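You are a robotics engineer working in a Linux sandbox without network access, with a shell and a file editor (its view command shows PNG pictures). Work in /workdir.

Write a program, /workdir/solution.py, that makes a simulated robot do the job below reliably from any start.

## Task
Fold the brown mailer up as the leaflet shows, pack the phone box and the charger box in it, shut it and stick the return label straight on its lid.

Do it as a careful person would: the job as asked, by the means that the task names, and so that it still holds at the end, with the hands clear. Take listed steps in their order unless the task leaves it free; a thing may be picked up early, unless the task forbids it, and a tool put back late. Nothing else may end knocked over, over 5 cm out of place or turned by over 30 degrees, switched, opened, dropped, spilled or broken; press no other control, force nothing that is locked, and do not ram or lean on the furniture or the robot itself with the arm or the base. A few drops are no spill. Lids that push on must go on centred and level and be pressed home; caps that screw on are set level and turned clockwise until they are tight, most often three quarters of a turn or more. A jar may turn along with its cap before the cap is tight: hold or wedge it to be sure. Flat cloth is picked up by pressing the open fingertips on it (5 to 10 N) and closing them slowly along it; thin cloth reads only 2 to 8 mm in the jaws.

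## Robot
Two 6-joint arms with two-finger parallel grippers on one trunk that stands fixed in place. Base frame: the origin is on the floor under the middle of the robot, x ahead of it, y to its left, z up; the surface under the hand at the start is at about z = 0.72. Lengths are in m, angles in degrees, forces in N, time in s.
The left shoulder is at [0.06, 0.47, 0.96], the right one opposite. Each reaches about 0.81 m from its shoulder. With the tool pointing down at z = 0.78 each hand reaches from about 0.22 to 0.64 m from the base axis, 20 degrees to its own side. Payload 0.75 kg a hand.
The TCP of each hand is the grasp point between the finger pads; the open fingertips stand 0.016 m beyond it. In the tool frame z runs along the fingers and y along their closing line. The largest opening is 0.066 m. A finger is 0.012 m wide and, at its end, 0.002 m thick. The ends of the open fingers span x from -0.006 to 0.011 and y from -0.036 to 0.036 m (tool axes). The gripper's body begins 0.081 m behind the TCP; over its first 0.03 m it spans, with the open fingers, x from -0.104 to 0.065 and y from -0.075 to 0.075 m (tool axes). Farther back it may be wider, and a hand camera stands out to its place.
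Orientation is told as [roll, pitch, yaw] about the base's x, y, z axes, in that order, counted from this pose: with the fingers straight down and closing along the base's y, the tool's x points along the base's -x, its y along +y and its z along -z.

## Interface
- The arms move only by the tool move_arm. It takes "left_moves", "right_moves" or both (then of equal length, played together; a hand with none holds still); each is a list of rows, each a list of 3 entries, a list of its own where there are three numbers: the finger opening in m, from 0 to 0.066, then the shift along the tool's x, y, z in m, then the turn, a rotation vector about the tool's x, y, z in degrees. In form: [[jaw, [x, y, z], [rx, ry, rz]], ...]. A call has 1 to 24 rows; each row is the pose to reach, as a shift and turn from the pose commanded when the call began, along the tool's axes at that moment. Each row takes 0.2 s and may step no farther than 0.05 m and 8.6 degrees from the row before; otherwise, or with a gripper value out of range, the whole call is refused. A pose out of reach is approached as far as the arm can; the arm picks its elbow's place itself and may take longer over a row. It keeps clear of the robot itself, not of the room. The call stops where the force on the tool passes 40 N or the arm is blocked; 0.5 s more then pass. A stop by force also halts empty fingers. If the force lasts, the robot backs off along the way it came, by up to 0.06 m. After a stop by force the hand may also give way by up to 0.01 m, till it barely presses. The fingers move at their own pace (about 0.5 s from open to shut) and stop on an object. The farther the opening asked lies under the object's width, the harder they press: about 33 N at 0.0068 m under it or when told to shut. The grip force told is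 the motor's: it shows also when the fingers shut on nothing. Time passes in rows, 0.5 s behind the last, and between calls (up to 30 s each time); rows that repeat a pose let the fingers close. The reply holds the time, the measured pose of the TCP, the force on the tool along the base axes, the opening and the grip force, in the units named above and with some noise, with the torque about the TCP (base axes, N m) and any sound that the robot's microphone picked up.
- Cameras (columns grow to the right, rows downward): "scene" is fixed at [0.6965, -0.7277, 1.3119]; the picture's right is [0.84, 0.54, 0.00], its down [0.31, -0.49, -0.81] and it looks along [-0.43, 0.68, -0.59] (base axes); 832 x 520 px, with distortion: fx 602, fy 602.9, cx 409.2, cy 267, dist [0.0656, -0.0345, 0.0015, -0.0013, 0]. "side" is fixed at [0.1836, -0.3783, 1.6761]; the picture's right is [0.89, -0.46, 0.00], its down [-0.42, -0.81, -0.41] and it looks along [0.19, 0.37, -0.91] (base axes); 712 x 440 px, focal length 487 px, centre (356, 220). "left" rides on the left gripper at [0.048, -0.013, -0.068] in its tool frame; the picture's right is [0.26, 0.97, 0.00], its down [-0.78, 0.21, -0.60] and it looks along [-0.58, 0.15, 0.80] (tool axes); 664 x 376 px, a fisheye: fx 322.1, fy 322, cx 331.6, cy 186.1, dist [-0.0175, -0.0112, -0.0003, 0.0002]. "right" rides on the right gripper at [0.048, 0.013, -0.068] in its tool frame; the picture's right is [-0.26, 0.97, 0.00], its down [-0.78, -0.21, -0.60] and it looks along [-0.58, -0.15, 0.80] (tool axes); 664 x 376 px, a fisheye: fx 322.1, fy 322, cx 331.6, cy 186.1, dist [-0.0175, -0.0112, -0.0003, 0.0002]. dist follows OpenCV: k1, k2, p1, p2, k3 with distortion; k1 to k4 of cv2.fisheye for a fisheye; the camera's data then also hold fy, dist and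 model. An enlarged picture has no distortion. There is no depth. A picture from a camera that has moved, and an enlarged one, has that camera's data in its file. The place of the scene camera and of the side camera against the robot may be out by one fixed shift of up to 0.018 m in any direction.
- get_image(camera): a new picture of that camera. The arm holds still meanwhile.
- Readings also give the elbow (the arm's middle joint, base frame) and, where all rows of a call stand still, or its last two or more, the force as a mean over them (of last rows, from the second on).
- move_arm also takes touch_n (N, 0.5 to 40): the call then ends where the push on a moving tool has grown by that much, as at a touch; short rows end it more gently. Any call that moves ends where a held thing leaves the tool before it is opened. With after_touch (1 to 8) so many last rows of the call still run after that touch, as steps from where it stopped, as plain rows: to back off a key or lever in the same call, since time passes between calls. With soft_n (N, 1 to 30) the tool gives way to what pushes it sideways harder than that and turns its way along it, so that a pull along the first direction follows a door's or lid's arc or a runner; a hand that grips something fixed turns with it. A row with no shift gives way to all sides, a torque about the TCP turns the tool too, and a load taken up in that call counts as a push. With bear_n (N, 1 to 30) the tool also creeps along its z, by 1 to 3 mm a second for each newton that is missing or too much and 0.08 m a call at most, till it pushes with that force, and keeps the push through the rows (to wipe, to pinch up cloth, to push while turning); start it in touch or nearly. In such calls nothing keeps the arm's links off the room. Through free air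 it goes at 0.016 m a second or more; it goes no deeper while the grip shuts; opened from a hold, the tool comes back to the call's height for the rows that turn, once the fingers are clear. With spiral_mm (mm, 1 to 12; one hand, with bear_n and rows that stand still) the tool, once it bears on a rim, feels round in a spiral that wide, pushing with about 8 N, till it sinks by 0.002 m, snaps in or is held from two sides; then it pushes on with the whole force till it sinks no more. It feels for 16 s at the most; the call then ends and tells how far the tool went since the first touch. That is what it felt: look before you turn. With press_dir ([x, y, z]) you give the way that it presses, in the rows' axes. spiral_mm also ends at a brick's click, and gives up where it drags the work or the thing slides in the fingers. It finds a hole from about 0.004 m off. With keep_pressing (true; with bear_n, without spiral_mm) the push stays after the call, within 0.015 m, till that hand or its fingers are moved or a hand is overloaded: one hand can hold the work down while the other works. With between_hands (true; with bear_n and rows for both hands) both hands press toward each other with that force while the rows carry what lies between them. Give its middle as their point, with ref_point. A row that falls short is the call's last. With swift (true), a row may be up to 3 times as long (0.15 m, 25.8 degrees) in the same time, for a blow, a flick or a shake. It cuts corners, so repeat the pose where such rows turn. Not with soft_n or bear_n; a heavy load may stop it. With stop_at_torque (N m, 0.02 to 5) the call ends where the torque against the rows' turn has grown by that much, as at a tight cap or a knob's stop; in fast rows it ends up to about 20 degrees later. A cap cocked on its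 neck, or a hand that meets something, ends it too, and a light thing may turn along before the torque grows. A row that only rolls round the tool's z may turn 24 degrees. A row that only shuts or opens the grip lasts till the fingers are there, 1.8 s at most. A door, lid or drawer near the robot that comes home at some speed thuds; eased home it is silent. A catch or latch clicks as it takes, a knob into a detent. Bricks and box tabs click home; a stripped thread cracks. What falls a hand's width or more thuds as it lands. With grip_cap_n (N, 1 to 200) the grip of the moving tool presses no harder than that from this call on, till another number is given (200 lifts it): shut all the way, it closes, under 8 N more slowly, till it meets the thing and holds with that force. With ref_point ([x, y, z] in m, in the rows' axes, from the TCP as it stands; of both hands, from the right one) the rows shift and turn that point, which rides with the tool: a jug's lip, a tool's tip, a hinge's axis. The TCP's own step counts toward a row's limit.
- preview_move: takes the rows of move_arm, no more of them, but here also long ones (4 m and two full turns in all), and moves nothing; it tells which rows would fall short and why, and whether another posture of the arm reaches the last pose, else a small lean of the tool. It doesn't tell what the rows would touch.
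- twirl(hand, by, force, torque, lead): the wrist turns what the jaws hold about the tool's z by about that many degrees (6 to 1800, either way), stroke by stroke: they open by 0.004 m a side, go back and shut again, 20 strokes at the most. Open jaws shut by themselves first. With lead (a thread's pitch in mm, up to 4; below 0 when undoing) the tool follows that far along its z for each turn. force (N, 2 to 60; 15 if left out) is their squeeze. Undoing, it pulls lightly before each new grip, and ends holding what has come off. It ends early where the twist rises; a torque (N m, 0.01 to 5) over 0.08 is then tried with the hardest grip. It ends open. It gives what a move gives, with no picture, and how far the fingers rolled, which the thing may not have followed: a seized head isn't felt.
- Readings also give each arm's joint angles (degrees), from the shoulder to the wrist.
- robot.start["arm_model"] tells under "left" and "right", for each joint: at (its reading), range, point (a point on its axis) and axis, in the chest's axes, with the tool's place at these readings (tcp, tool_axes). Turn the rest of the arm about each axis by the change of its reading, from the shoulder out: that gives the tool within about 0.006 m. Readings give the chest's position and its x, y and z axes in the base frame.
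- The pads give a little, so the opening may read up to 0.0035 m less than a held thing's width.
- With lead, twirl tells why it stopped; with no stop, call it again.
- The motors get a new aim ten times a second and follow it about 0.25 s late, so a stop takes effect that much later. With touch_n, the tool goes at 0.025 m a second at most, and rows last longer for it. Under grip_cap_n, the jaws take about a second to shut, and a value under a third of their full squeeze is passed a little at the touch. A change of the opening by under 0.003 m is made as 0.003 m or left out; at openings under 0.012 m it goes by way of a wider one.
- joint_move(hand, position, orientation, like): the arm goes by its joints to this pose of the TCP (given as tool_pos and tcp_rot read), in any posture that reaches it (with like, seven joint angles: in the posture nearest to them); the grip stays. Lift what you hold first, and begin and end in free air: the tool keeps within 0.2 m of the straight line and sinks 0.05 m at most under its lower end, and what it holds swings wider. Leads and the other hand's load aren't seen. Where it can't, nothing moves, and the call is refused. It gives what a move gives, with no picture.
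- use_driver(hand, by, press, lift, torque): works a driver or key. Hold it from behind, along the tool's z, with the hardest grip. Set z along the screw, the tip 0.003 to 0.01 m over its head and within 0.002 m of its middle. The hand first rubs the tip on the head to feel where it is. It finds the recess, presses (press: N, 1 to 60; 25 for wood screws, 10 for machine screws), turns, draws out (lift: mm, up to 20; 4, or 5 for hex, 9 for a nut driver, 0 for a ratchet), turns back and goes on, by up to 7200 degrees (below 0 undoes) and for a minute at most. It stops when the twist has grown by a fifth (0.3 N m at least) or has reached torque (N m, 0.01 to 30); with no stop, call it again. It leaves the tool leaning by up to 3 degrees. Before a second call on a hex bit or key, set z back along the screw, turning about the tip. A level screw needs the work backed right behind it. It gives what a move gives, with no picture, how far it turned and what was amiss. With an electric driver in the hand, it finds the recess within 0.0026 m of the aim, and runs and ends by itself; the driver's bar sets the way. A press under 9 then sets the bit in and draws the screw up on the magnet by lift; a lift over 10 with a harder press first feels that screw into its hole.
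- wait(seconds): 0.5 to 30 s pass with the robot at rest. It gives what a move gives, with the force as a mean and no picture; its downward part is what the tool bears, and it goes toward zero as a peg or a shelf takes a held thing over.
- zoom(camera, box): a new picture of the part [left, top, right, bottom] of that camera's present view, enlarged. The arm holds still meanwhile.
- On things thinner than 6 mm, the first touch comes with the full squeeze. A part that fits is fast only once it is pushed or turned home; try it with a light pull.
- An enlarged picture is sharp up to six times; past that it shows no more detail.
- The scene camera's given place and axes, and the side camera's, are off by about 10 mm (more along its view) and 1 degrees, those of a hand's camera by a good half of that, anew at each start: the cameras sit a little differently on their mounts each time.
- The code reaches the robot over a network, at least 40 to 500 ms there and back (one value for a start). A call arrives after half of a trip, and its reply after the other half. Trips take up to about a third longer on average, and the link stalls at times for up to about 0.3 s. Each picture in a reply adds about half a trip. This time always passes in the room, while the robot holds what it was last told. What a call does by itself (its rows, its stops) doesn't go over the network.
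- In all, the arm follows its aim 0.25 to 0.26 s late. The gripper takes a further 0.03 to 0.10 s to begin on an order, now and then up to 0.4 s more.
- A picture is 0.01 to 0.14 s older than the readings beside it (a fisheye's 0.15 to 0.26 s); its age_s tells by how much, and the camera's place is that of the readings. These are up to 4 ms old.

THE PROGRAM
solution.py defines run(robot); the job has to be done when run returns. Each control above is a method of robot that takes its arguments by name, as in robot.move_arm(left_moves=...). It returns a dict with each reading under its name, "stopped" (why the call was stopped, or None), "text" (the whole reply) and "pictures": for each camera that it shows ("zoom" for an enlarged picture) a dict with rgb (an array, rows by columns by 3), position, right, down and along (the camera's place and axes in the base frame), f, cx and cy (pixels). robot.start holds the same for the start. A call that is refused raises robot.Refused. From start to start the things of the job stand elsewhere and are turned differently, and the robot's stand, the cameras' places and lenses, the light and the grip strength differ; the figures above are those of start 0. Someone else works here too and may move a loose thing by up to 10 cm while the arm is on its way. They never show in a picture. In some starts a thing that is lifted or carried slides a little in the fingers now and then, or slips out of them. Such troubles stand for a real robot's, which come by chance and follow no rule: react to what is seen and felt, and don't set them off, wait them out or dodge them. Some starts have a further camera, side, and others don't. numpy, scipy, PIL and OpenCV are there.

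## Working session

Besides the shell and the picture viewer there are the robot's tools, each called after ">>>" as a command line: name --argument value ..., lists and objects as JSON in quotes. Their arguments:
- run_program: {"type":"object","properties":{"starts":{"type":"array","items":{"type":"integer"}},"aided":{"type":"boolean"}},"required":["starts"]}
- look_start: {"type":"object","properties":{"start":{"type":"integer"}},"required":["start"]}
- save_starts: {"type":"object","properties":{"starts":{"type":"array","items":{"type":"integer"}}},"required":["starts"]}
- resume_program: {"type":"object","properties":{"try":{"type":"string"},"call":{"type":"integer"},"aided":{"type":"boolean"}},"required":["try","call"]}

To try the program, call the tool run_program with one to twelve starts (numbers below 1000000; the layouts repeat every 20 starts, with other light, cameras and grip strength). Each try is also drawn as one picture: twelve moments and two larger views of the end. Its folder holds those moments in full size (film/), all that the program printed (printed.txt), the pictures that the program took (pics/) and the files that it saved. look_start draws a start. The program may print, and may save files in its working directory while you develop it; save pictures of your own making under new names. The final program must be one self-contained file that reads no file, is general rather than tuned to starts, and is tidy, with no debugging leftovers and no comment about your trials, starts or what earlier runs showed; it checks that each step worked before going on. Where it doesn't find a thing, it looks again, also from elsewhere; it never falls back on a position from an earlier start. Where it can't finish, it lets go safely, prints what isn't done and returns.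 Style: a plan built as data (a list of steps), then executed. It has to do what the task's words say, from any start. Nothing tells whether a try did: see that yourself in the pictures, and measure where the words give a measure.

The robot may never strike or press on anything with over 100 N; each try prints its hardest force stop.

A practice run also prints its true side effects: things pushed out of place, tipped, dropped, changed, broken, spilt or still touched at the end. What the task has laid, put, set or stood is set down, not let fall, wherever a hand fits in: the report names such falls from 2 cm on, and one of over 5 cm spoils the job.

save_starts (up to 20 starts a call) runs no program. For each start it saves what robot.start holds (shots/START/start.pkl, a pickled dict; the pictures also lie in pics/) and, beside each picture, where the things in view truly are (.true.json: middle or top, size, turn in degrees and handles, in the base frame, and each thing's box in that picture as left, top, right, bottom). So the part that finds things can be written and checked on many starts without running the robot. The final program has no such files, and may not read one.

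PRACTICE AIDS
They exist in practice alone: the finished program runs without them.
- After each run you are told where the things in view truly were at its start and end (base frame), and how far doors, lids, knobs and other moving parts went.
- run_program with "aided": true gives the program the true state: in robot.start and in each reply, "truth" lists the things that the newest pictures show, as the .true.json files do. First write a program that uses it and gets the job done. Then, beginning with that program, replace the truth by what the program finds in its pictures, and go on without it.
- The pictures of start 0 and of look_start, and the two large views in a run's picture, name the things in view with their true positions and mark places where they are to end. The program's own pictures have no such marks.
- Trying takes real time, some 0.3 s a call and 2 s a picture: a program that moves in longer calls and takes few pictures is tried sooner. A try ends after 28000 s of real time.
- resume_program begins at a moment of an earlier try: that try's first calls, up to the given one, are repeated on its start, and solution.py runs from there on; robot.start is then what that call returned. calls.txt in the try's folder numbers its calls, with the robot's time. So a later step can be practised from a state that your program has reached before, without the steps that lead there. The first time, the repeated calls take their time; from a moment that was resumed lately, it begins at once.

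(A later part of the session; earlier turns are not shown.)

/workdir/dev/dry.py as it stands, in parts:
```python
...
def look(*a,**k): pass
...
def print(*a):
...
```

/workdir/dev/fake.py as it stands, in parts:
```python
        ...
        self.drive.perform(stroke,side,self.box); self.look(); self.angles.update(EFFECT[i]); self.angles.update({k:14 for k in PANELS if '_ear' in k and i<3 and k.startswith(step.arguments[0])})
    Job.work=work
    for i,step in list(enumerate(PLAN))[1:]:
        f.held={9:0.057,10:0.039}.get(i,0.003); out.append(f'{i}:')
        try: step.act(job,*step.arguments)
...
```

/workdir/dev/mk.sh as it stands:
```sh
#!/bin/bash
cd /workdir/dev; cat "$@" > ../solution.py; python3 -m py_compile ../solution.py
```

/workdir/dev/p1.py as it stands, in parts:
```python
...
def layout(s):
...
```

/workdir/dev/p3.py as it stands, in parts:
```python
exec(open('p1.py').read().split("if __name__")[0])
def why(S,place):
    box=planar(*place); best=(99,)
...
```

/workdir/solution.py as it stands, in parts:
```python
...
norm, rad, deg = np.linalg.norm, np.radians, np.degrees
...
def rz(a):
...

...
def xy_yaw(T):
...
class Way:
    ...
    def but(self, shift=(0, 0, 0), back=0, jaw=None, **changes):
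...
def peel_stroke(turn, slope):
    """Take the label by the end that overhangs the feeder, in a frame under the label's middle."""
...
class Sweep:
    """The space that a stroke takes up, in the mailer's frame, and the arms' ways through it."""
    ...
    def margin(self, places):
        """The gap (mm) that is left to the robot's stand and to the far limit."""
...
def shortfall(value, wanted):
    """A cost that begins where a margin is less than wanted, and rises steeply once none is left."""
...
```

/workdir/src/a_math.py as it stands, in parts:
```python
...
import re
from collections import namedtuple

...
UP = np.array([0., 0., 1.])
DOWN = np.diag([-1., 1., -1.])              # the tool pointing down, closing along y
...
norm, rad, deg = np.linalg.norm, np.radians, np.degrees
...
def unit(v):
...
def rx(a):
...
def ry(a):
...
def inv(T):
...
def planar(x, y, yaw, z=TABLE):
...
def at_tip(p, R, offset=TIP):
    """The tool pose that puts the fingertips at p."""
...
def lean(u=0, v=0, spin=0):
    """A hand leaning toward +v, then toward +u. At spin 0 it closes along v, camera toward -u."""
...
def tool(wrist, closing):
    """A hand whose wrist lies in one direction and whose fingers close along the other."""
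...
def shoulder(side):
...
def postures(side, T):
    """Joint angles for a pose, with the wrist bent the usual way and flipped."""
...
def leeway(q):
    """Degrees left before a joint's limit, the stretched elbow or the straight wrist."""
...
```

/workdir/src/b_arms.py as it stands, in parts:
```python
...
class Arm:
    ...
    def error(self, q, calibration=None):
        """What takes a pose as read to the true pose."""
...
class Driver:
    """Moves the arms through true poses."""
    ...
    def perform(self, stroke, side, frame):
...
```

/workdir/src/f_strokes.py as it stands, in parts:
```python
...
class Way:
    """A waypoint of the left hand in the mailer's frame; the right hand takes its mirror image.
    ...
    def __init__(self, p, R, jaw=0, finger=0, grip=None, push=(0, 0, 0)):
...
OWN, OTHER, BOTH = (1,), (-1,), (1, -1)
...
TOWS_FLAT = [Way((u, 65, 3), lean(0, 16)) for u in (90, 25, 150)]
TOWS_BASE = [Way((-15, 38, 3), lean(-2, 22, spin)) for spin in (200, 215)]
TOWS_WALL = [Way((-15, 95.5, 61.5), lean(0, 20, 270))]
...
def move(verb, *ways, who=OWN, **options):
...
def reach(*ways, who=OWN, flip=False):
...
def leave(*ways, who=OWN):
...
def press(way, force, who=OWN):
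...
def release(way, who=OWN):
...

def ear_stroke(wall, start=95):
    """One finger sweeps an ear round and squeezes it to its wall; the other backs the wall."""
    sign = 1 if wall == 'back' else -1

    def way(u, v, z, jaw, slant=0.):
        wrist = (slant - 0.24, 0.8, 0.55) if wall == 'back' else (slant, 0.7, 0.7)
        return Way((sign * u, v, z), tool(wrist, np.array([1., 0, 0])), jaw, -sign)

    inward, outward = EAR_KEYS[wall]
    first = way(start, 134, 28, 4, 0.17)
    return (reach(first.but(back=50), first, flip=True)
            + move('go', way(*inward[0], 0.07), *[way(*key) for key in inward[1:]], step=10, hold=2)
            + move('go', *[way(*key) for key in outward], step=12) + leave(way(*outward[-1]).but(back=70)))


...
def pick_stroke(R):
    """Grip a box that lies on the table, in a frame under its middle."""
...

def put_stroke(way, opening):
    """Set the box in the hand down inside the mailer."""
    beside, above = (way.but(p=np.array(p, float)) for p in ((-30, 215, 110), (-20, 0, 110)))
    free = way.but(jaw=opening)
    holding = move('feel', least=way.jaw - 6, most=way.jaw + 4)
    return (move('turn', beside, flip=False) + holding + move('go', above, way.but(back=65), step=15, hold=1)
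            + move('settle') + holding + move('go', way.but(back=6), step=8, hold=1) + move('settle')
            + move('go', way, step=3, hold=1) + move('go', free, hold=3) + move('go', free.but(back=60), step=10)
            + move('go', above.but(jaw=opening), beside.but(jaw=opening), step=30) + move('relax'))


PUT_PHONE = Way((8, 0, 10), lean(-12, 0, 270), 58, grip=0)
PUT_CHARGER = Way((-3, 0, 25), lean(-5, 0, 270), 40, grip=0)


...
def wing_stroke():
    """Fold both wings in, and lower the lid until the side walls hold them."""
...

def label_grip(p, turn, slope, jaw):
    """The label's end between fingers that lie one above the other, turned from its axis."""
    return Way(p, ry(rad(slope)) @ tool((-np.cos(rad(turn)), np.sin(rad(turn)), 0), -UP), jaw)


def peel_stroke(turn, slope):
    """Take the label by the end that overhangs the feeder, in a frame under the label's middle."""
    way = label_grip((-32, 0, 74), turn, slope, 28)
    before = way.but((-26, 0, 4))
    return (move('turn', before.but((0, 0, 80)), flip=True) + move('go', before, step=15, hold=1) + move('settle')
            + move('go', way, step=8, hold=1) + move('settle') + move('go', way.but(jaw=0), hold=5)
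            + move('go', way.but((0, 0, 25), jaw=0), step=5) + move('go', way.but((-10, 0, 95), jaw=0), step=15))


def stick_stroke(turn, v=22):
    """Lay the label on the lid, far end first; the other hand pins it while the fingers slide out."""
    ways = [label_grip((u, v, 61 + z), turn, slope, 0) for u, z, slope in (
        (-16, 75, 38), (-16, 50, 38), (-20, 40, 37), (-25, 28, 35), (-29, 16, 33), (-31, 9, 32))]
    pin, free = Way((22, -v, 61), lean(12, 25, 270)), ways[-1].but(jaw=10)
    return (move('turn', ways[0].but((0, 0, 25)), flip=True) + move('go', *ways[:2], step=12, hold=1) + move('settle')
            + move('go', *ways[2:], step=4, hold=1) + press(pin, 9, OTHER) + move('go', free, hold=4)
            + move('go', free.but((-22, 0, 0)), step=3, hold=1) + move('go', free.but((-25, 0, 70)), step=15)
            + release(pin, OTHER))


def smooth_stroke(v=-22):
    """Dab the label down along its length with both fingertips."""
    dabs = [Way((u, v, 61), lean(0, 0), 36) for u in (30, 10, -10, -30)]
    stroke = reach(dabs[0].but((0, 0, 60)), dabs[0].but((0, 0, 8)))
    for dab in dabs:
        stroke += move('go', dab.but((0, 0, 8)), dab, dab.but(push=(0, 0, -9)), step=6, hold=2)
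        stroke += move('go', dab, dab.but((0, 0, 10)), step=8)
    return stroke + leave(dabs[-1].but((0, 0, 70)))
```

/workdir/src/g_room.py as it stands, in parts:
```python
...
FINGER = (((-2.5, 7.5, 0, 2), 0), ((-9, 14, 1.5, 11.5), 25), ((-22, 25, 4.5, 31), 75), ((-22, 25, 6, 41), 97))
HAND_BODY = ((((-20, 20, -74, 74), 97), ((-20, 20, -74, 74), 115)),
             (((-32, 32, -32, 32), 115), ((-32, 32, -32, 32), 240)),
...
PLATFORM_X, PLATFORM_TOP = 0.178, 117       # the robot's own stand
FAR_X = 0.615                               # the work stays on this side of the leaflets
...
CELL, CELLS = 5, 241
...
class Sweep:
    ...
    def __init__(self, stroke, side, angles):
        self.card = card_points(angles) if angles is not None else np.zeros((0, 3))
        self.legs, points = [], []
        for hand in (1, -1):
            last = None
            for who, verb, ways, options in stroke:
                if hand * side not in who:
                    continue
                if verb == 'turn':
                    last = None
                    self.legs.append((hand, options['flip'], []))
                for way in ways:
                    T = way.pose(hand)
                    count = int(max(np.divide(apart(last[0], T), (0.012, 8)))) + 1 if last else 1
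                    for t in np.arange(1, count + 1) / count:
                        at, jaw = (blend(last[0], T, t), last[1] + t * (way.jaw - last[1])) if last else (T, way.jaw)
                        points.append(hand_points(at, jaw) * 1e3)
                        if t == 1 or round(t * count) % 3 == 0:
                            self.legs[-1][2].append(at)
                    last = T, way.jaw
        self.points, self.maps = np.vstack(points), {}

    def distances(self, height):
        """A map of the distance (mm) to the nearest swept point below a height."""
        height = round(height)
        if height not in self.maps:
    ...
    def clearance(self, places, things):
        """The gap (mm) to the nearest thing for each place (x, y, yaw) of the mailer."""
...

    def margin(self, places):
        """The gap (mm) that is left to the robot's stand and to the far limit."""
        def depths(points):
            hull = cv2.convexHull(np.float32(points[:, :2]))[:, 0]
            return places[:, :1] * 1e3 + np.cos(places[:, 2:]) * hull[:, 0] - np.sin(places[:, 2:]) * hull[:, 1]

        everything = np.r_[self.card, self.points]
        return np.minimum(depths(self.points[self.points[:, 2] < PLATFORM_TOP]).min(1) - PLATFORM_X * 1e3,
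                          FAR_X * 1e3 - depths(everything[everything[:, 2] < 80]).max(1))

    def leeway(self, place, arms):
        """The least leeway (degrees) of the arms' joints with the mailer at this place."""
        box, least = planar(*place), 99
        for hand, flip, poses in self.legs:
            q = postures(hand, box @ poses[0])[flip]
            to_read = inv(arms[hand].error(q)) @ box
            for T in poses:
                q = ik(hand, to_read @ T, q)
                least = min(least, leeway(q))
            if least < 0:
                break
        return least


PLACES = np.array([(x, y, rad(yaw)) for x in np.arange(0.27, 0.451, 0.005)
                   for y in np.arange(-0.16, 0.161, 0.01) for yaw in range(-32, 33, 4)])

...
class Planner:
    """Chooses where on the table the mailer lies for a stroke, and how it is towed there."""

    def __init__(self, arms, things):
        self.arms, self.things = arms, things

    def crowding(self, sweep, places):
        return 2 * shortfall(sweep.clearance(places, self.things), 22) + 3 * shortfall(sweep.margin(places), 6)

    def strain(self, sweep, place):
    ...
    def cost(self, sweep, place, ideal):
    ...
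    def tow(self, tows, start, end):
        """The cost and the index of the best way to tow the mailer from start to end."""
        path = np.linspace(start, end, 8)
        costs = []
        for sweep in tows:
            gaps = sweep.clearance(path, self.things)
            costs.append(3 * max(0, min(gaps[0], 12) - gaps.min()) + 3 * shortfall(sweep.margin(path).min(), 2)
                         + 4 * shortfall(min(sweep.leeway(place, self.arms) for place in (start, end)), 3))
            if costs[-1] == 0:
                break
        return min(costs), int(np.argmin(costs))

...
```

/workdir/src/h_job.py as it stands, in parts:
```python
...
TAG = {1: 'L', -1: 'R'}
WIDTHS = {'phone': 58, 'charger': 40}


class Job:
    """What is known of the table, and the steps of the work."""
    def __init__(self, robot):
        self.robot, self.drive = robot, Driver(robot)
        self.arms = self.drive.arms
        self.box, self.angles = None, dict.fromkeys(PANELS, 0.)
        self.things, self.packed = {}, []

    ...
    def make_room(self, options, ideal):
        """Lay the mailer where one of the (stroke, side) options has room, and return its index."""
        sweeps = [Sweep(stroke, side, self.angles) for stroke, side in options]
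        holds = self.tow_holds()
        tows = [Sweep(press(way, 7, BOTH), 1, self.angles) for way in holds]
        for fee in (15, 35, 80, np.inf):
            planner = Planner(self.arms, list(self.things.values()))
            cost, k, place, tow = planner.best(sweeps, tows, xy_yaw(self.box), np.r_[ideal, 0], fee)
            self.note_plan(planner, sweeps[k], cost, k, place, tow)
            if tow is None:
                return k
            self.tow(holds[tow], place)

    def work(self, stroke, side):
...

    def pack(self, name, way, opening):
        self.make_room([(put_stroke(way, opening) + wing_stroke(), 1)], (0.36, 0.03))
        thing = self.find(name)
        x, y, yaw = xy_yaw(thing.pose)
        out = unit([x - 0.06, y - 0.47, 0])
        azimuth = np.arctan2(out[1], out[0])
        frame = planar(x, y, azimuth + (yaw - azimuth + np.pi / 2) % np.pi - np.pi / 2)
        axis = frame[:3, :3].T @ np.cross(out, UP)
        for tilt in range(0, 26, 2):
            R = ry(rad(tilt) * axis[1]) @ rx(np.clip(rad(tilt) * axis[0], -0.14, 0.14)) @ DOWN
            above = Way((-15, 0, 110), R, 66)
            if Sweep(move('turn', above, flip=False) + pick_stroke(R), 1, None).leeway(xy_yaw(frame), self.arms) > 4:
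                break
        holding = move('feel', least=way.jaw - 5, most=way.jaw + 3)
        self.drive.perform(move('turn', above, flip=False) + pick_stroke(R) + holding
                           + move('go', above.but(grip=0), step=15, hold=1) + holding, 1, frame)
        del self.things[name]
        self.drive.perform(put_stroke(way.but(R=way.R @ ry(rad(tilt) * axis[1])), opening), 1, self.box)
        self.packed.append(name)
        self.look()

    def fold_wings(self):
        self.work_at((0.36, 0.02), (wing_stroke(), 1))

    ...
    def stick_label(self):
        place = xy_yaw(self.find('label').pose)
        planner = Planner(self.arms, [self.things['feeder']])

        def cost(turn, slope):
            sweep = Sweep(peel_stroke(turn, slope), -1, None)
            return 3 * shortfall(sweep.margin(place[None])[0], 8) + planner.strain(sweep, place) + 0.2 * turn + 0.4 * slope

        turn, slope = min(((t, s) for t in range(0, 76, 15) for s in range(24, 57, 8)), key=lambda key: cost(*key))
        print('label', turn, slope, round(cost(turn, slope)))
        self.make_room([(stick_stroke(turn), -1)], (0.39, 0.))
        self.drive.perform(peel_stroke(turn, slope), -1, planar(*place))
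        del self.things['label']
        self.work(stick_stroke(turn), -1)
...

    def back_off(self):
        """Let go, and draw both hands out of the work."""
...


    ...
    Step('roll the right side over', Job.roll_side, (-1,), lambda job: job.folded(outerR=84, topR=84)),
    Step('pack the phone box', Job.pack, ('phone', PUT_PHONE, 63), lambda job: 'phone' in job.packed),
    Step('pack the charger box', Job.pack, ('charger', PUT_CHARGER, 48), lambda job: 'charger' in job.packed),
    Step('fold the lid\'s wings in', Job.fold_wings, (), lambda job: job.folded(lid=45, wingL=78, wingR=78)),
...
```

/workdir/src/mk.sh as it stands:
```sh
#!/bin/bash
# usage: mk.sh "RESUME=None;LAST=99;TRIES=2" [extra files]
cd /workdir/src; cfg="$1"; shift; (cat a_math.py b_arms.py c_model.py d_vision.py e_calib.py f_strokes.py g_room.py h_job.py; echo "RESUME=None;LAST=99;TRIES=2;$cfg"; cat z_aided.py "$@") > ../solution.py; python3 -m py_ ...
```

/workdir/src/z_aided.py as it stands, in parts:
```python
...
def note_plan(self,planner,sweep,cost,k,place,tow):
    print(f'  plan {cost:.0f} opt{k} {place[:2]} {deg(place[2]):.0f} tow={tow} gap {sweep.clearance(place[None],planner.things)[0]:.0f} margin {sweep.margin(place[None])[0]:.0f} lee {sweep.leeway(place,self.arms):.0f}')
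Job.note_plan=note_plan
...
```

```bash
cd /workdir; sed -n 987p solution.py; cd dev; cat > p5.py <<'E'
exec(open('p3.py').read().split("\nif __name__")[0].replace('''split("if __name__")[0])''','''split("UPW=")[0])'''))
def sweep(t,s,flip,up):
    st=peel_stroke(t,s)
    if up: st=[m._replace(ways=[w.but(R=w.R@rz(np.pi)) for w in m.ways]) for m in st]
    st[0].options['flip']=flip; return Sweep(st,-1,None)
SW={(t,s,f,u):sweep(t,s,f,u) for t in range(0,91,15) for s in range(16,57,8) for f in(0,1) for u in(0,1)}
for L in range(20):
    th=layout(L)[1]; p=xy_yaw(th['label'].pose); res=[]
    for k,S in SW.items():
        m=S.margin(p[None])[0]; w=why(S,p); res.append((3*shortfall(m,8)+4*shortfall(float(w.split()[0]),7)+0.2*k[0]+0.4*k[1]+4*shortfall(S.points[:,2].min(),22),k,round(m),w,round(S.points[:,2].min())))
    res.sort(); print(L,p[:2].round(2),round(deg(p[2])),*[f'{r[0]:.0f}{r[1]} m{r[2]}{r[3]} z{r[4]};' for r in res[:2]])
E
python3 p5.py
```

```text
                maps.append((outside - inside - 0.5) * CELL)
0 [ 0.4 -0.4] -4 13(0, 32, 0, 0) m24  12 3r0.1 z60; 13(0, 32, 0, 1) m25  13 3r0.1 z60;
1 [ 0.37 -0.36] 24 16(30, 24, 0, 0) m19  19 3r0.0 z36; 16(30, 24, 1, 0) m19  19 3r0.0 z36;
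2 [ 0.42 -0.27] -31 10(0, 24, 0, 0) m22  31 2r0.4 z46; 10(0, 24, 0, 1) m46  30 2r0.4 z46;
3 [ 0.42 -0.24] 17 10(0, 24, 0, 0) m27  24 3r0.0 z46; 10(0, 24, 0, 1) m24  24 3r0.0 z46;
4 [ 0.45 -0.27] -20 10(0, 24, 0, 0) m52  33 2r0.4 z46; 10(0, 24, 0, 1) m60  33 2r0.4 z46;
5 [ 0.42 -0.3 ] -12 10(0, 24, 0, 0) m27  35 3r0.0 z46; 10(0, 24, 0, 1) m28  36 3r0.0 z46;
6 [ 0.44 -0.18] 10 10(0, 24, 0, 0) m46  35 2r0.4 z46; 10(0, 24, 0, 1) m45  35 2r0.4 z46;
7 [ 0.48 -0.25] 20 6(0, 16, 0, 0) m10  10 4r0.4 z30; 6(0, 16, 0, 1) m9  11 4r0.4 z30;
8 [ 0.44 -0.3 ] 26 9(15, 16, 0, 0) m12  21 3r0.0 z27; 9(15, 16, 0, 1) m9  20 3r0.0 z27;
9 [ 0.48 -0.3 ] -13 6(0, 16, 0, 0) m9  29 2r0.4 z30; 6(0, 16, 0, 1) m10  29 2r0.4 z30;
10 [ 0.44 -0.28] -18 10(0, 24, 0, 0) m41  35 2r0.4 z46; 10(0, 24, 0, 1) m46  34 2r0.4 z46;
11 [ 0.49 -0.23] -11 6(0, 16, 0, 0) m14  27 2r0.4 z30; 6(0, 16, 0, 1) m15  26 2r0.4 z30;
12 [ 0.44 -0.34] -17 10(0, 24, 0, 0) m40  34 3r0.0 z46; 10(0, 24, 0, 1) m43  35 3r0.0 z46;
13 [ 0.36 -0.24] -4 22(0, 56, 0, 1) m14  26 sr0.4 z65; 22(0, 56, 1, 0) m14  26 sr0.4 z65;
14 [ 0.31 -0.26] -9 597(90, 48, 0, 1) m-14  12 2r0.3 z7; 597(90, 48, 1, 1) m-14  10 5r0.3 z7;
15 [ 0.5  -0.29] 29 6(0, 16, 0, 0) m48  10 4r0.4 z30; 6(0, 16, 0, 1) m46   9 4r0.4 z30;
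16 [ 0.52 -0.17] 0 6(0, 16, 0, 0) m46  25 2r0.4 z30; 6(0, 16, 0, 1) m46  25 2r0.4 z30;
17 [ 0.38 -0.34] 23 13(0, 32, 1, 0) m17   7 3r0.1 z60; 13(0, 32, 1, 1) m15   7 3r0.1 z60;
18 [ 0.4  -0.37] 4 13(0, 32, 0, 0) m24  10 3r0.1 z60; 13(0, 32, 0, 1) m23  11 3r0.1 z60;
19 [ 0.4 -0.3] -28 10(0, 24, 0, 1) m21  34 2r0.4 z46; 10(0, 24, 1, 1) m21  32 5r0.0 z46;
```

```bash
cd /workdir/src; python3 - <<'E'
s=open('g_room.py').read()
s=s.replace("((((-20, 20, -74, 74), 97), ((-20, 20, -74, 74), 115)),","((((-20, 20, -62, 62), 95), ((-20, 20, -62, 62), 115)),")
s=s.replace("maps.append((outside - inside - 0.5) * CELL)","maps.append((np.minimum(outside, CELLS) - inside - 0.5) * CELL)")
open('g_room.py','w').write(s)
s=open('f_strokes.py').read()
a=s.index("def label_grip")
s=s[:a]+'''def label_grip(p, turn, slope, jaw):
    """The label's near end, at p, between fingers that lie one above the other.

    The hand is turned from the label's axis by turn, and then holds it nearer to that side.
    """
    R = ry(rad(slope)) @ rx(rad(max(0, turn - 60) / 3)) @ tool((-np.cos(rad(turn)), np.sin(rad(turn)), 0), -UP)
    return Way(np.add(p, (0, turn / 4.5, 0)), R, jaw)


def aside(way, distance):
    """A waypoint drawn back, on the level, from the label."""
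    return way.but(-distance * unit(way.R[:, 2] * [1, 1, 0]))


def peel_stroke(turn, slope, flip):
    """Take the label by the end that overhangs the feeder, in a frame under the label's middle."""
    way = label_grip((-31, 0, 74), turn, slope, 28)
    before = aside(way, 26).but((0, 0, 4))
    return (move('turn', before.but((0, 0, 80)), flip=flip) + move('go', before, step=15, hold=1) + move('settle')
            + move('go', way, step=8, hold=1) + move('settle') + move('go', way.but(jaw=0), hold=5)
            + move('go', way.but((0, 0, 25), jaw=0), step=5) + move('go', way.but((0, 0, 95), jaw=0), step=15))


def stick_stroke(turn, flip, v=22):
    """Lay the label on the lid, far end first; the other hand pins it while the fingers slide out."""
    ways = [label_grip((u, v, 61 + max(z, turn / 4.5)), turn, slope, 0) for u, z, slope in (
        (-15, 75, 38), (-15, 50, 38), (-19, 40, 37), (-24, 28, 35), (-28, 16, 33), (-30, 10, 32))]
    pin, free = Way((22, -v, 61), lean(12, 25, 270)), ways[-1].but(jaw=10)
    return (move('turn', ways[0].but((0, 0, 25)), flip=flip) + move('go', *ways[:2], step=12, hold=1) + move('settle')
            + move('go', *ways[2:], step=4, hold=1) + press(pin, 9, OTHER) + move('go', free, hold=4)
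            + move('go', aside(free, 24), step=3, hold=1) + move('go', aside(free, 28).but((0, 0, 70)), step=15)
            + release(pin, OTHER))


def smooth_stroke(v=22):
    """Dab the label down all over with both fingertips."""
    dabs = [Way((0, v + across, 61), lean(0, 15, 270), jaw) for jaw, across in ((18, 15), (18, -15), (58, -15), (58, 15))]
    stroke = reach(dabs[0].but((0, 0, 60)), dabs[0].but((0, 0, 8)))
    for dab in dabs:
        stroke += move('go', dab.but((0, 0, 8)), dab, dab.but(push=(0, 0, -10)), step=6, hold=2)
        stroke += move('go', dab, dab.but((0, 0, 10)), step=8)
    return stroke + leave(dabs[-1].but((0, 0, 70)))


'''
open('f_strokes.py','w').write(s)
s=open('h_job.py').read()
a=s.index("        def cost(turn, slope):"); b=s.index("    def back_off")
s=s[:a]+'''        def cost(turn, slope, flip):
            sweep = Sweep(peel_stroke(turn, slope, flip), -1, None)
            return (3 * shortfall(sweep.margin(place[None])[0], 8) + planner.strain(sweep, place)
                    + 3 * shortfall(sweep.points[:, 2].min(), 30) + 0.3 * turn + abs(slope - 22))

        grasp = min(product(range(0, 91, 15), (16, 22, 28, 34), (False, True)), key=lambda key: cost(*key))
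        print('label', grasp, round(cost(*grasp)))
        options = [stick_stroke(grasp[0], flip) for flip in (False, True)]
        k = self.make_room([(stroke + smooth_stroke(), -1) for stroke in options], (0.39, 0.))
        self.drive.perform(peel_stroke(*grasp), -1, planar(*place))
        del self.things['label']
        self.work(options[k], -1)
        self.packed.append('label')
        self.work(smooth_stroke(), -1)

'''+s[b:]
open('h_job.py','w').write(s)
E
sed -i 's/^from collections import namedtuple/from collections import namedtuple\nfrom itertools import product/' a_math.py; ./mk.sh; cd ..; (python3 dev/fake.py "range(0,20,2)" > /tmp/f0.txt & python3 dev/fake.py "range(1,20,2)" > /tmp/f1.txt; wait); cat /tmp/f0.txt /tmp/f1.txt | sed 's/\[[0-9]\]//g; s/\[1[0-9]\]//g'
```

```text
label (0, 28, False) 6
layout 0 sim 1146 cpu 11 1:T0  2:T0  3:T1  4: 5:T0  6: 7: 8:T0  9: 10: 11: 12: 13:14:15:T0 
label (0, 22, False) 0
layout 2 sim 1193 cpu 19 1:T0  2:T0  3:T1  4: 5:T0 [35 o0 320,-41,-8 g15 m3 l9] 6:T1 [34 o0 354,90,19 g32 m33 l3] 7:T0 [20] 8:T0 [21] 9: 10: 11: 12: 13:14:15:
label (0, 22, False) 0
layout 4 sim 1226 cpu 11 1:T0  2:T0  3:T1  4: 5:T0  6:T0 [34 o0 347,77,22 g29 m26 l3] 7:T0  8:T0  9: 10: 11: 12: 13:14:15:T0 
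label (0, 22, False) 0
layout 6 sim 1184 cpu 8 1:T1  2:T1 [24] 3:T1  4:[20] 5: 6:T1 [32 o0 320,-147,4 g15 m6 l9] 7:T1  8:T0  9: 10: 11: 12: 13:14:15:T0 
label (0, 22, True) 0
layout 8 sim 1247 cpu 25 1:T0  2:T0  3:T1  4: 5:T0  6:T0 [32 o0 341,90,21 g22 m20 l4] 7:T0 [22] 8:T0 T0  9: 10: 11: 12: 13:14:15:T0 
label (0, 22, False) 0
layout 10 sim 1145 cpu 7 1:T0  2: 3: 4:T1  5: 6:T0 [27 o0 355,80,19 g28 m34 l5] 7:T0  8:T0 T0  9: 10: TROUBLE a pose is out of the left arm's reach [('pack', 1239), ('perform', 386)] 11: 12: 13:14:15:T0 
label (0, 22, False) 0
layout 12 sim 1220 cpu 8 1: 2:T0  3:T1  4: 5:T0  6:T0 [21] 7:T0  8:T0 T0 [21] 9: 10: 11: 12: 13:14:15:T0 
label (90, 22, False) 44
layout 14 sim 1214 cpu 8 1:T0  2:T0  3: 4:T0 [22] 5:T0  6:T0 [22] 7: 8:T0 [20] 9:T0  10: 11: 12: 13:14:15:T0 
label (0, 22, False) 0
layout 16 sim 1055 cpu 26 1:T1  2: 3: 4: 5: 6:T0  7: 8: 9: 10: 11: 12: 13:14:15:T0 
label (0, 28, False) 6
layout 18 sim 1293 cpu 23 1:T1 [20] 2:T1 [59 o2 320,-9,-5 g2 m13 l8] 3:T1 [40 o0 325,-90,-19 g12 m50 l7] 4:T1  5:T1 [63 o0 339,-119,3 g2 m6 l11] 6:T1 [20] 7:T1 T0 [54 o0 345,-60,-20 g2 m24 l7] 8:T0 [41 o0 356,11,-4 g4 m27 l12] 9: 10: 11: 12: 13:14:15:T0 
label (30, 22, False) 9
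layout 1 sim 1253 cpu 46 1:T0  2:T0 [54 o0 282,22,-32 g2 m12 l6] 3:[340 o0 282,22,-32 g-12 m39 l5] 4:T1  5:T0  6:T1 [34 o0 325,10,23 g12 m4 l11] 7:T1 [27 o0 360,-90,-23 g22 m39 l5] 8:T0 [30 o0 385,-0,27 g12 m48 l7] 9:T0  10: 11: 12: 13:14:15:T0 
label (0, 22, False) 0
layout 3 sim 1217 cpu 10 1:T0 [24] 2:T0 [20] 3:T1  4: 5: 6:T0 [66 o0 366,150,0 g2 m45 l8] 7:T0  8:T0 [24] 9:T0  10: 11: 12: 13:14:15:T0 
label (0, 22, False) 0
layout 5 sim 1213 cpu 7 1:T0  2:T0  3:T1  4: 5:T0 [34 o0 330,-10,-3 g8 m16 l15] 6:T0 [22] 7:T0  8:T0 [23] 9: 10: 11: 12: 13:14:15:T0 
label (0, 22, False) 0
layout 7 sim 1151 cpu 29 1:T0  2: 3:T0  4: 5: 6:T1 [50 o0 325,-147,-1 g13 m1 l8] 7:T1  8:T0  9: 10: 11: 12: 13:14:15:T0 
label (0, 22, False) 0
layout 9 sim 1119 cpu 38 1:[285 o0 342,-13,-23 g32 m-8 l10] 2:T0  3: 4:T1  5: 6:T0  7: 8:T0  9: 10: 11: 12: 13:14:15:T0 
label (0, 22, False) 0
layout 11 sim 1160 cpu 10 1:T0  2: 3: 4:T0  5: 6:T0 T0 [95 o0 345,-139,-7 g29 m-2 l7] 7:T0  8: 9: 10: 11: 12: 13:14:15:T0 
label (60, 34, False) 31
layout 13 sim 1253 cpu 9 1:T0  2:T0  3: 4:T1 [22] 5:T0  6:T0 [31 o0 329,141,8 g28 m12 l6] 7:T0  8:T0 [37 o0 390,50,31 g12 m24 l7] 9:T0  10: 11: 12: 13:14:15:T0 
label (0, 22, False) 0
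layout 15 sim 1148 cpu 59 1:[91 o0 336,6,-4 g28 m-2 l21] 2:T0  3:T1  4: 5:T0  6:T0 [31 o0 331,80,20 g22 m10 l4] 7:T0  8: 9: 10: 11: 12: 13:14:15:T0 
label (30, 22, False) 9
layout 17 sim 1250 cpu 19 1:T0  2:T0 [61 o0 269,-20,-8 g2 m11 l5] 3:T1  4: 5:T0 [25] 6:T0 [26 o0 343,49,24 g28 m22 l4] 7:T0 [38 o0 340,-30,0 g8 m29 l11] 8:T0  9:T0  10: 11: 12: 13:14:15:T0 
label (0, 28, False) 6
layout 19 sim 1151 cpu 21 1:T0  2:T0 [44 o1 288,-7,-20 g22 m45 l0] 3: 4:T1  5:T0  6:T0  7: 8:T0 [23] 9: 10: 11: 12: 13:14:15:
```

```bash
cd /workdir/src; python3 - <<'E'
s=open('g_room.py').read()
a=s.index("    def margin(self, places):"); b=s.index("    def leeway(self, place, arms)")
s=s[:a]+'''    def margins(self, places, right_y):
        """The gaps (mm) left to the robot's stand, to the far limit and to the things on the right."""
        def extent(points, height, axis):
            points = points[points[:, 2] < height, :2]
            hull = cv2.convexHull(np.float32(points))[:, 0] if len(points) else np.zeros((1, 2))
            yaw = places[:, 2:] - axis * np.pi / 2
            return places[:, axis, None] * 1e3 + np.cos(yaw) * hull[:, 0] - np.sin(yaw) * hull[:, 1]

        everything = np.r_[self.card, self.points]
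        return np.c_[extent(self.points, PLATFORM_TOP, 0).min(1) - PLATFORM_X * 1e3,
                     FAR_X * 1e3 - extent(everything, 80, 0).max(1),
                     extent(everything, 18, 1).min(1) - right_y * 1e3]

'''+s[b:]
s=s.replace("def __init__(self, arms, things):\n        self.arms, self.things = arms, things","def __init__(self, arms, things, right_y):\n        self.arms, self.things, self.right_y = arms, things, right_y")
s=s.replace("        return 2 * shortfall(sweep.clearance(places, self.things), 22) + 3 * shortfall(sweep.margin(places), 6)",
"        return (2 * shortfall(sweep.clearance(places, self.things), 22)\n                + shortfall(sweep.margins(places, self.right_y), 6) @ (3, 1, 1))")
s=s.replace("""            gaps = sweep.clearance(path, self.things)
            costs.append(3 * max(0, min(gaps[0], 12) - gaps.min()) + 3 * shortfall(sweep.margin(path).min(), 2)
                         + 4 * shortfall(min(sweep.leeway(place, self.arms) for place in (start, end)), 3))
""","""            margins = sweep.margins(path, self.right_y)
            gaps = np.c_[sweep.clearance(path, self.things) - 12, margins[:, 1:]]
            costs.append(3 * np.maximum(np.minimum(gaps[0], 0) - gaps.min(0), 0).sum()
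                         + 3 * shortfall(margins[:, 0].min(), 2)
                         + 4 * shortfall(min(sweep.leeway(place, self.arms) for place in (start, end)), 3))
""").replace("for yaw in range(-32, 33, 4)","for yaw in range(-24, 25, 4)")
# the hulls are needed often
s=s.replace("""        def extent(points, height, axis):
            points = points[points[:, 2] < height, :2]
            hull = cv2.convexHull(np.float32(points))[:, 0] if len(points) else np.zeros((1, 2))
            yaw""","""        def extent(hull, axis):
            yaw""").replace("""        everything = np.r_[self.card, self.points]
        return np.c_[extent(self.points, PLATFORM_TOP, 0).min(1) - PLATFORM_X * 1e3,
                     FAR_X * 1e3 - extent(everything, 80, 0).max(1),
                     extent(everything, 18, 1).min(1) - right_y * 1e3]""","""        return np.c_[extent(self.hulls[0], 0).min(1) - PLATFORM_X * 1e3,
                     FAR_X * 1e3 - extent(self.hulls[1], 0).max(1), extent(self.hulls[2], 1).min(1) - right_y * 1e3]""")
s=s.replace("""        self.points, self.maps = np.vstack(points), {}
""","""        self.points, self.maps = np.vstack(points), {}
        everything = np.r_[self.card, self.points]
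        self.hulls = [cv2.convexHull(np.float32(np.r_[p[p[:, 2] < height, :2], [[0, 0]]]))[:, 0]
                      for p, height in ((self.points, PLATFORM_TOP), (everything, 80), (everything, 18))]
""")
open('g_room.py','w').write(s)
s=open('f_strokes.py').read()
s=s.replace("def ear_stroke(wall, start=95):","def ear_stroke(wall, start=80):").replace("first = way(start, 134, 28, 4, 0.17)","first = way(start, 134, 28, 4, 0.12)")
s=s.replace("TOWS_BASE = [Way((-15, 38, 3), lean(-2, 22, spin)) for spin in (200, 215)]","TOWS_BASE = [Way((u, 38, 3), lean(a, 22, spin)) for u, a, spin in ((-15, -2, 200), (-10, -2, 215), (5, 2, 225))]")
s=s.replace('''PUT_PHONE = Way((8, 0, 10), lean(-12, 0, 270), 58, grip=0)
PUT_CHARGER = Way((-3, 0, 25), lean(-5, 0, 270), 40, grip=0)
''','''# For each box: where it is put, gripped across its width or, turned by a quarter, across its length.
PUTS = {'phone': [Way((8, 0, 10), lean(-12, 0, 270), 58, grip=0)],
        'charger': [Way((-3, 0, 25), lean(-5, 0, 270), 40, grip=0), Way((2, 0, 26), lean(-9, 0, 270), 56, grip=0)]}
''').replace("def put_stroke(way, opening):","def put_stroke(way):").replace("    free = way.but(jaw=opening)\n","    opening = way.jaw + 6\n    free = way.but(jaw=opening)\n")
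open('f_strokes.py','w').write(s)
s=open('h_job.py').read()
s=s.replace("self.things, self.packed = {}, []","self.things, self.packed, self.right_y = {}, [], -0.27").replace("Planner(self.arms, list(self.things.values()))","Planner(self.arms, list(self.things.values()), self.right_y)")
s=s.replace("Planner(self.arms, [self.things['feeder']])","Planner(self.arms, [self.things['feeder']], self.right_y)").replace("sweep.margin(place[None])[0], 8)","sweep.margins(place[None], self.right_y)[0, 0], 8)")
a=s.index("    def pack("); b=s.index("    def fold_wings")
s=s[:a]+'''    def grasps(self, name):
        """Ways (cost, frame, pitch, orientation, put) to take a box, leaning as far as reach demands."""
        x, y, yaw = xy_yaw(self.things[name].pose)
        out = unit([x, y, 0] - shoulder(1) * [1, 1, 0])
        azimuth = np.arctan2(out[1], out[0])
        for quarter, put in enumerate(PUTS[name]):
            frame = planar(x, y, azimuth + (yaw + (quarter + 1) * np.pi / 2 - azimuth) % np.pi - np.pi / 2)
            toward = frame[:3, :3].T @ np.cross(out, UP)
            for pitch, roll in product(range(0, 36, 4), (0, 4, 8)):
                R = ry(rad(pitch) * np.sign(toward[1])) @ rx(rad(roll) * np.sign(toward[0])) @ DOWN
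                spare = min(leeway(postures(1, inv(self.arms[1].error(self.arms[1].q)) @ frame @ at_tip(p, R))[0])
                            for p in (0.004 * UP, 0.11 * UP - 0.02 * frame[:3, :3].T @ out))
                yield 4 * shortfall(spare, 5) + 0.5 * pitch + roll + 6 * quarter, frame, pitch, R, put

    def pack(self, name):
        self.make_room([(put_stroke(PUTS[name][0]) + wing_stroke(), 1)], (0.36, 0.03))
        self.find(name)
        _, frame, pitch, R, put = min(self.grasps(name), key=lambda grasp: grasp[0])
        print('grasp', round(_), pitch, put.jaw)
        above = Way(110 * UP + 20 * frame[:3, :3].T @ unit((shoulder(1) - frame[:3, 3]) * [1, 1, 0]), R, 66)
        holding = move('feel', least=put.jaw - 5, most=put.jaw + 3)
        self.drive.perform(move('turn', above, flip=False) + pick_stroke(R) + holding
                           + move('go', above.but(grip=0), step=15, hold=1) + holding, 1, frame)
        del self.things[name]
        self.drive.perform(put_stroke(put.but(R=put.R @ ry(-rad(pitch)))), 1, self.box)
        self.packed.append(name)
        self.look()

'''+s[b:]
s=s.replace("('phone', PUT_PHONE, 63)","('phone',)").replace("('charger', PUT_CHARGER, 48)","('charger',)").replace("WIDTHS = {'phone': 58, 'charger': 40}\n","")
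open('h_job.py','w').write(s)
for f in('z_aided.py','../dev/fake.py'):
    s=open(f).read(); s=s.replace("sweep.margin(place[None])[0]:.0f","sweep.margins(place[None],self.right_y).min():.0f").replace("f.held={9:0.057,10:0.039}.get(i,0.003)","f.held=0.003"); 
    s=s.replace("    Job.work=work\n","    Job.work=work; Driver.do_feel=lambda *a,**k:0\n"); open(f,'w').write(s)
E
./mk.sh; cd ..; python3 - <<'E'
exec(open('src/a_math.py').read())
R=ry(rad(20)*np.sign(np.cross([1,0,0],UP)[1]))@DOWN; print('pick wrist dir',-R[:,2].round(2),'put',-(lean(0,0,270)@ry(-rad(20)))[:,2].round(2),'same',np.allclose(R,DOWN@ry(-rad(20))))
E
(python3 dev/fake.py "range(0,20,2)" > /tmp/f0.txt & python3 dev/fake.py "range(1,20,2)" > /tmp/f1.txt; wait); cat /tmp/f0.txt /tmp/f1.txt | grep -v "label (0\|grasp [0-9] " | sed 's/\[[0-9]\]//g; s/\[[12][0-9]\]//g; s/ [0-9]*:T\?[012]\? *\( \|$\)/ /g; s/ [0-9]*:T\?[012]\? *\( \|$\)/ /g; s/13:14:15:T\?0\?//'
```

```text
pick wrist dir [-0.34 -0.    0.94] put [0.   0.34 0.94] same True
layout 0 sim 1143 cpu 10 4: 8: 12:T0   
layout 2 sim 1185 cpu 8 4: [31 o0 330,-31,-8 g12 m13 l11] [29 o0 363,89,21 g22 m42 l4] 10: 
layout 4 sim 1207 cpu 6 4: [29 o0 334,99,-2 g18 m17 l12] 10:  
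layout 6 sim 1207 cpu 8 4: T1 [161 o0 340,151,-8 g2 m-0 l-1] 10:  
layout 8 sim 1175 cpu 8 4: [53 o0 389,50,-21 g12 m2 l5] 10:  
grasp 16 20 56
layout 10 sim 1183 cpu 8 4:T1  [26 o0 366,77,22 g22 m38 l5] T0  12:  
layout 12 sim 1145 cpu 7 4: 8:T0  12:  
label (90, 22, False) 44
layout 14 sim 1210 cpu 9 4:T0 [31 o0 384,20,22 g12 m62 l13] 8:T0  12:  
layout 16 sim 1080 cpu 7 4: 8:T0  12:  
layout 18 sim 1281 cpu 22 [50 o0 324,-12,-3 g2 m5 l19] 2:[59 o2 324,-12,-3 g2 m11 l7] [51 o0 340,-30,-17 g2 m16 l17] T0 T0 [220 o0 339,-40,-10 g-8 m6 l11] [46 o0 365,-10,-7 g2 m36 l10] [41 o0 356,11,-4 g4 m15 l12] 12:  
label (30, 22, False) 9
layout 1 sim 1187 cpu 33 [45 o0 305,38,-19 g2 m27 l9] 3:[48 o0 305,38,-19 g2 m29 l17] [31 o0 338,-40,-13 g12 m7 l10] [40 o0 395,38,-13 g8 m21 l12] 12: 
layout 3 sim 1189 cpu 11 4:T0  T0 [67 o0 365,159,3 g2 m52 l8] 8:[38 o0 353,31,-7 g8 m9 l12] 12:  
layout 5 sim 1211 cpu 7 4: [33 o0 345,-10,-3 g8 m31 l16] 9:  
layout 7 sim 1111 cpu 6 4: [33 o0 364,89,-13 g18 m5 l6] 10:  
layout 9 sim 1111 cpu 7 4:T1  8: 12:  
layout 11 sim 1116 cpu 8 4:T0  8: 12:  
label (60, 34, False) 31
layout 13 sim 1258 cpu 7 4:T1  [35 o0 339,140,12 g29 m20 l5] [41 o0 443,41,23 g22 m9 l1] 12:  
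layout 15 sim 1176 cpu 7 4: 8: 12:  
label (30, 22, False) 9
layout 17 sim 1272 cpu 8 [61 o0 269,-20,-8 g2 m11 l5] [38 o0 330,-50,-23 g12 m1 l7] [40 o0 331,39,22 g8 m10 l8] [27 o0 334,58,-5 g18 m4 l12] 12:  
layout 19 sim 1219 cpu 7 [45 o0 299,16,-13 g2 m31 l7] T0  8:T0  12: 
```

```bash
cd /workdir; ls; ls src dev; wc -l src/*.py; cat src/mk.sh
```

```text
__pycache__
dev
geo.py
pics
poses.json
rect.py
runs
shots
solution.py
src
start0
tab.py
top.py
dev:
a1.py
a2.py
a3.py
a4.py
a5.py
a6.py
a7.py
a8.py
base.py
cal6.pkl
calib.py
chk.py
dry.py
e1.py
e2.py
e3.py
e4.py
e5.py
e6.py
e7.py
e8.py
e9.py
exp.py
fake.py
lay.py
mk.sh
ml.py
model.py
outl.py
p1.py
p2.py
p3.py
p4.py
p5.py
paths.py
steps.py
util.py

src:
a_math.py
b_arms.py
c_model.py
d_vision.py
e_calib.py
f_strokes.py
g_room.py
h_job.py
mk.sh
z_aided.py
  191 src/a_math.py
  232 src/b_arms.py
   62 src/c_model.py
   61 src/d_vision.py
   38 src/e_calib.py
  324 src/f_strokes.py
  197 src/g_room.py
  217 src/h_job.py
   74 src/z_aided.py
 1396 total
#!/bin/bash
# usage: mk.sh "RESUME=None;LAST=99;TRIES=2" [extra files]
cd /workdir/src; cfg="$1"; shift; (cat a_math.py b_arms.py c_model.py d_vision.py e_calib.py f_strokes.py g_room.py h_job.py; echo "RESUME=None;LAST=99;TRIES=2;$cfg"; cat z_aided.py "$@") > ../solution.py; python3 -m py_compile ../solution.py
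```

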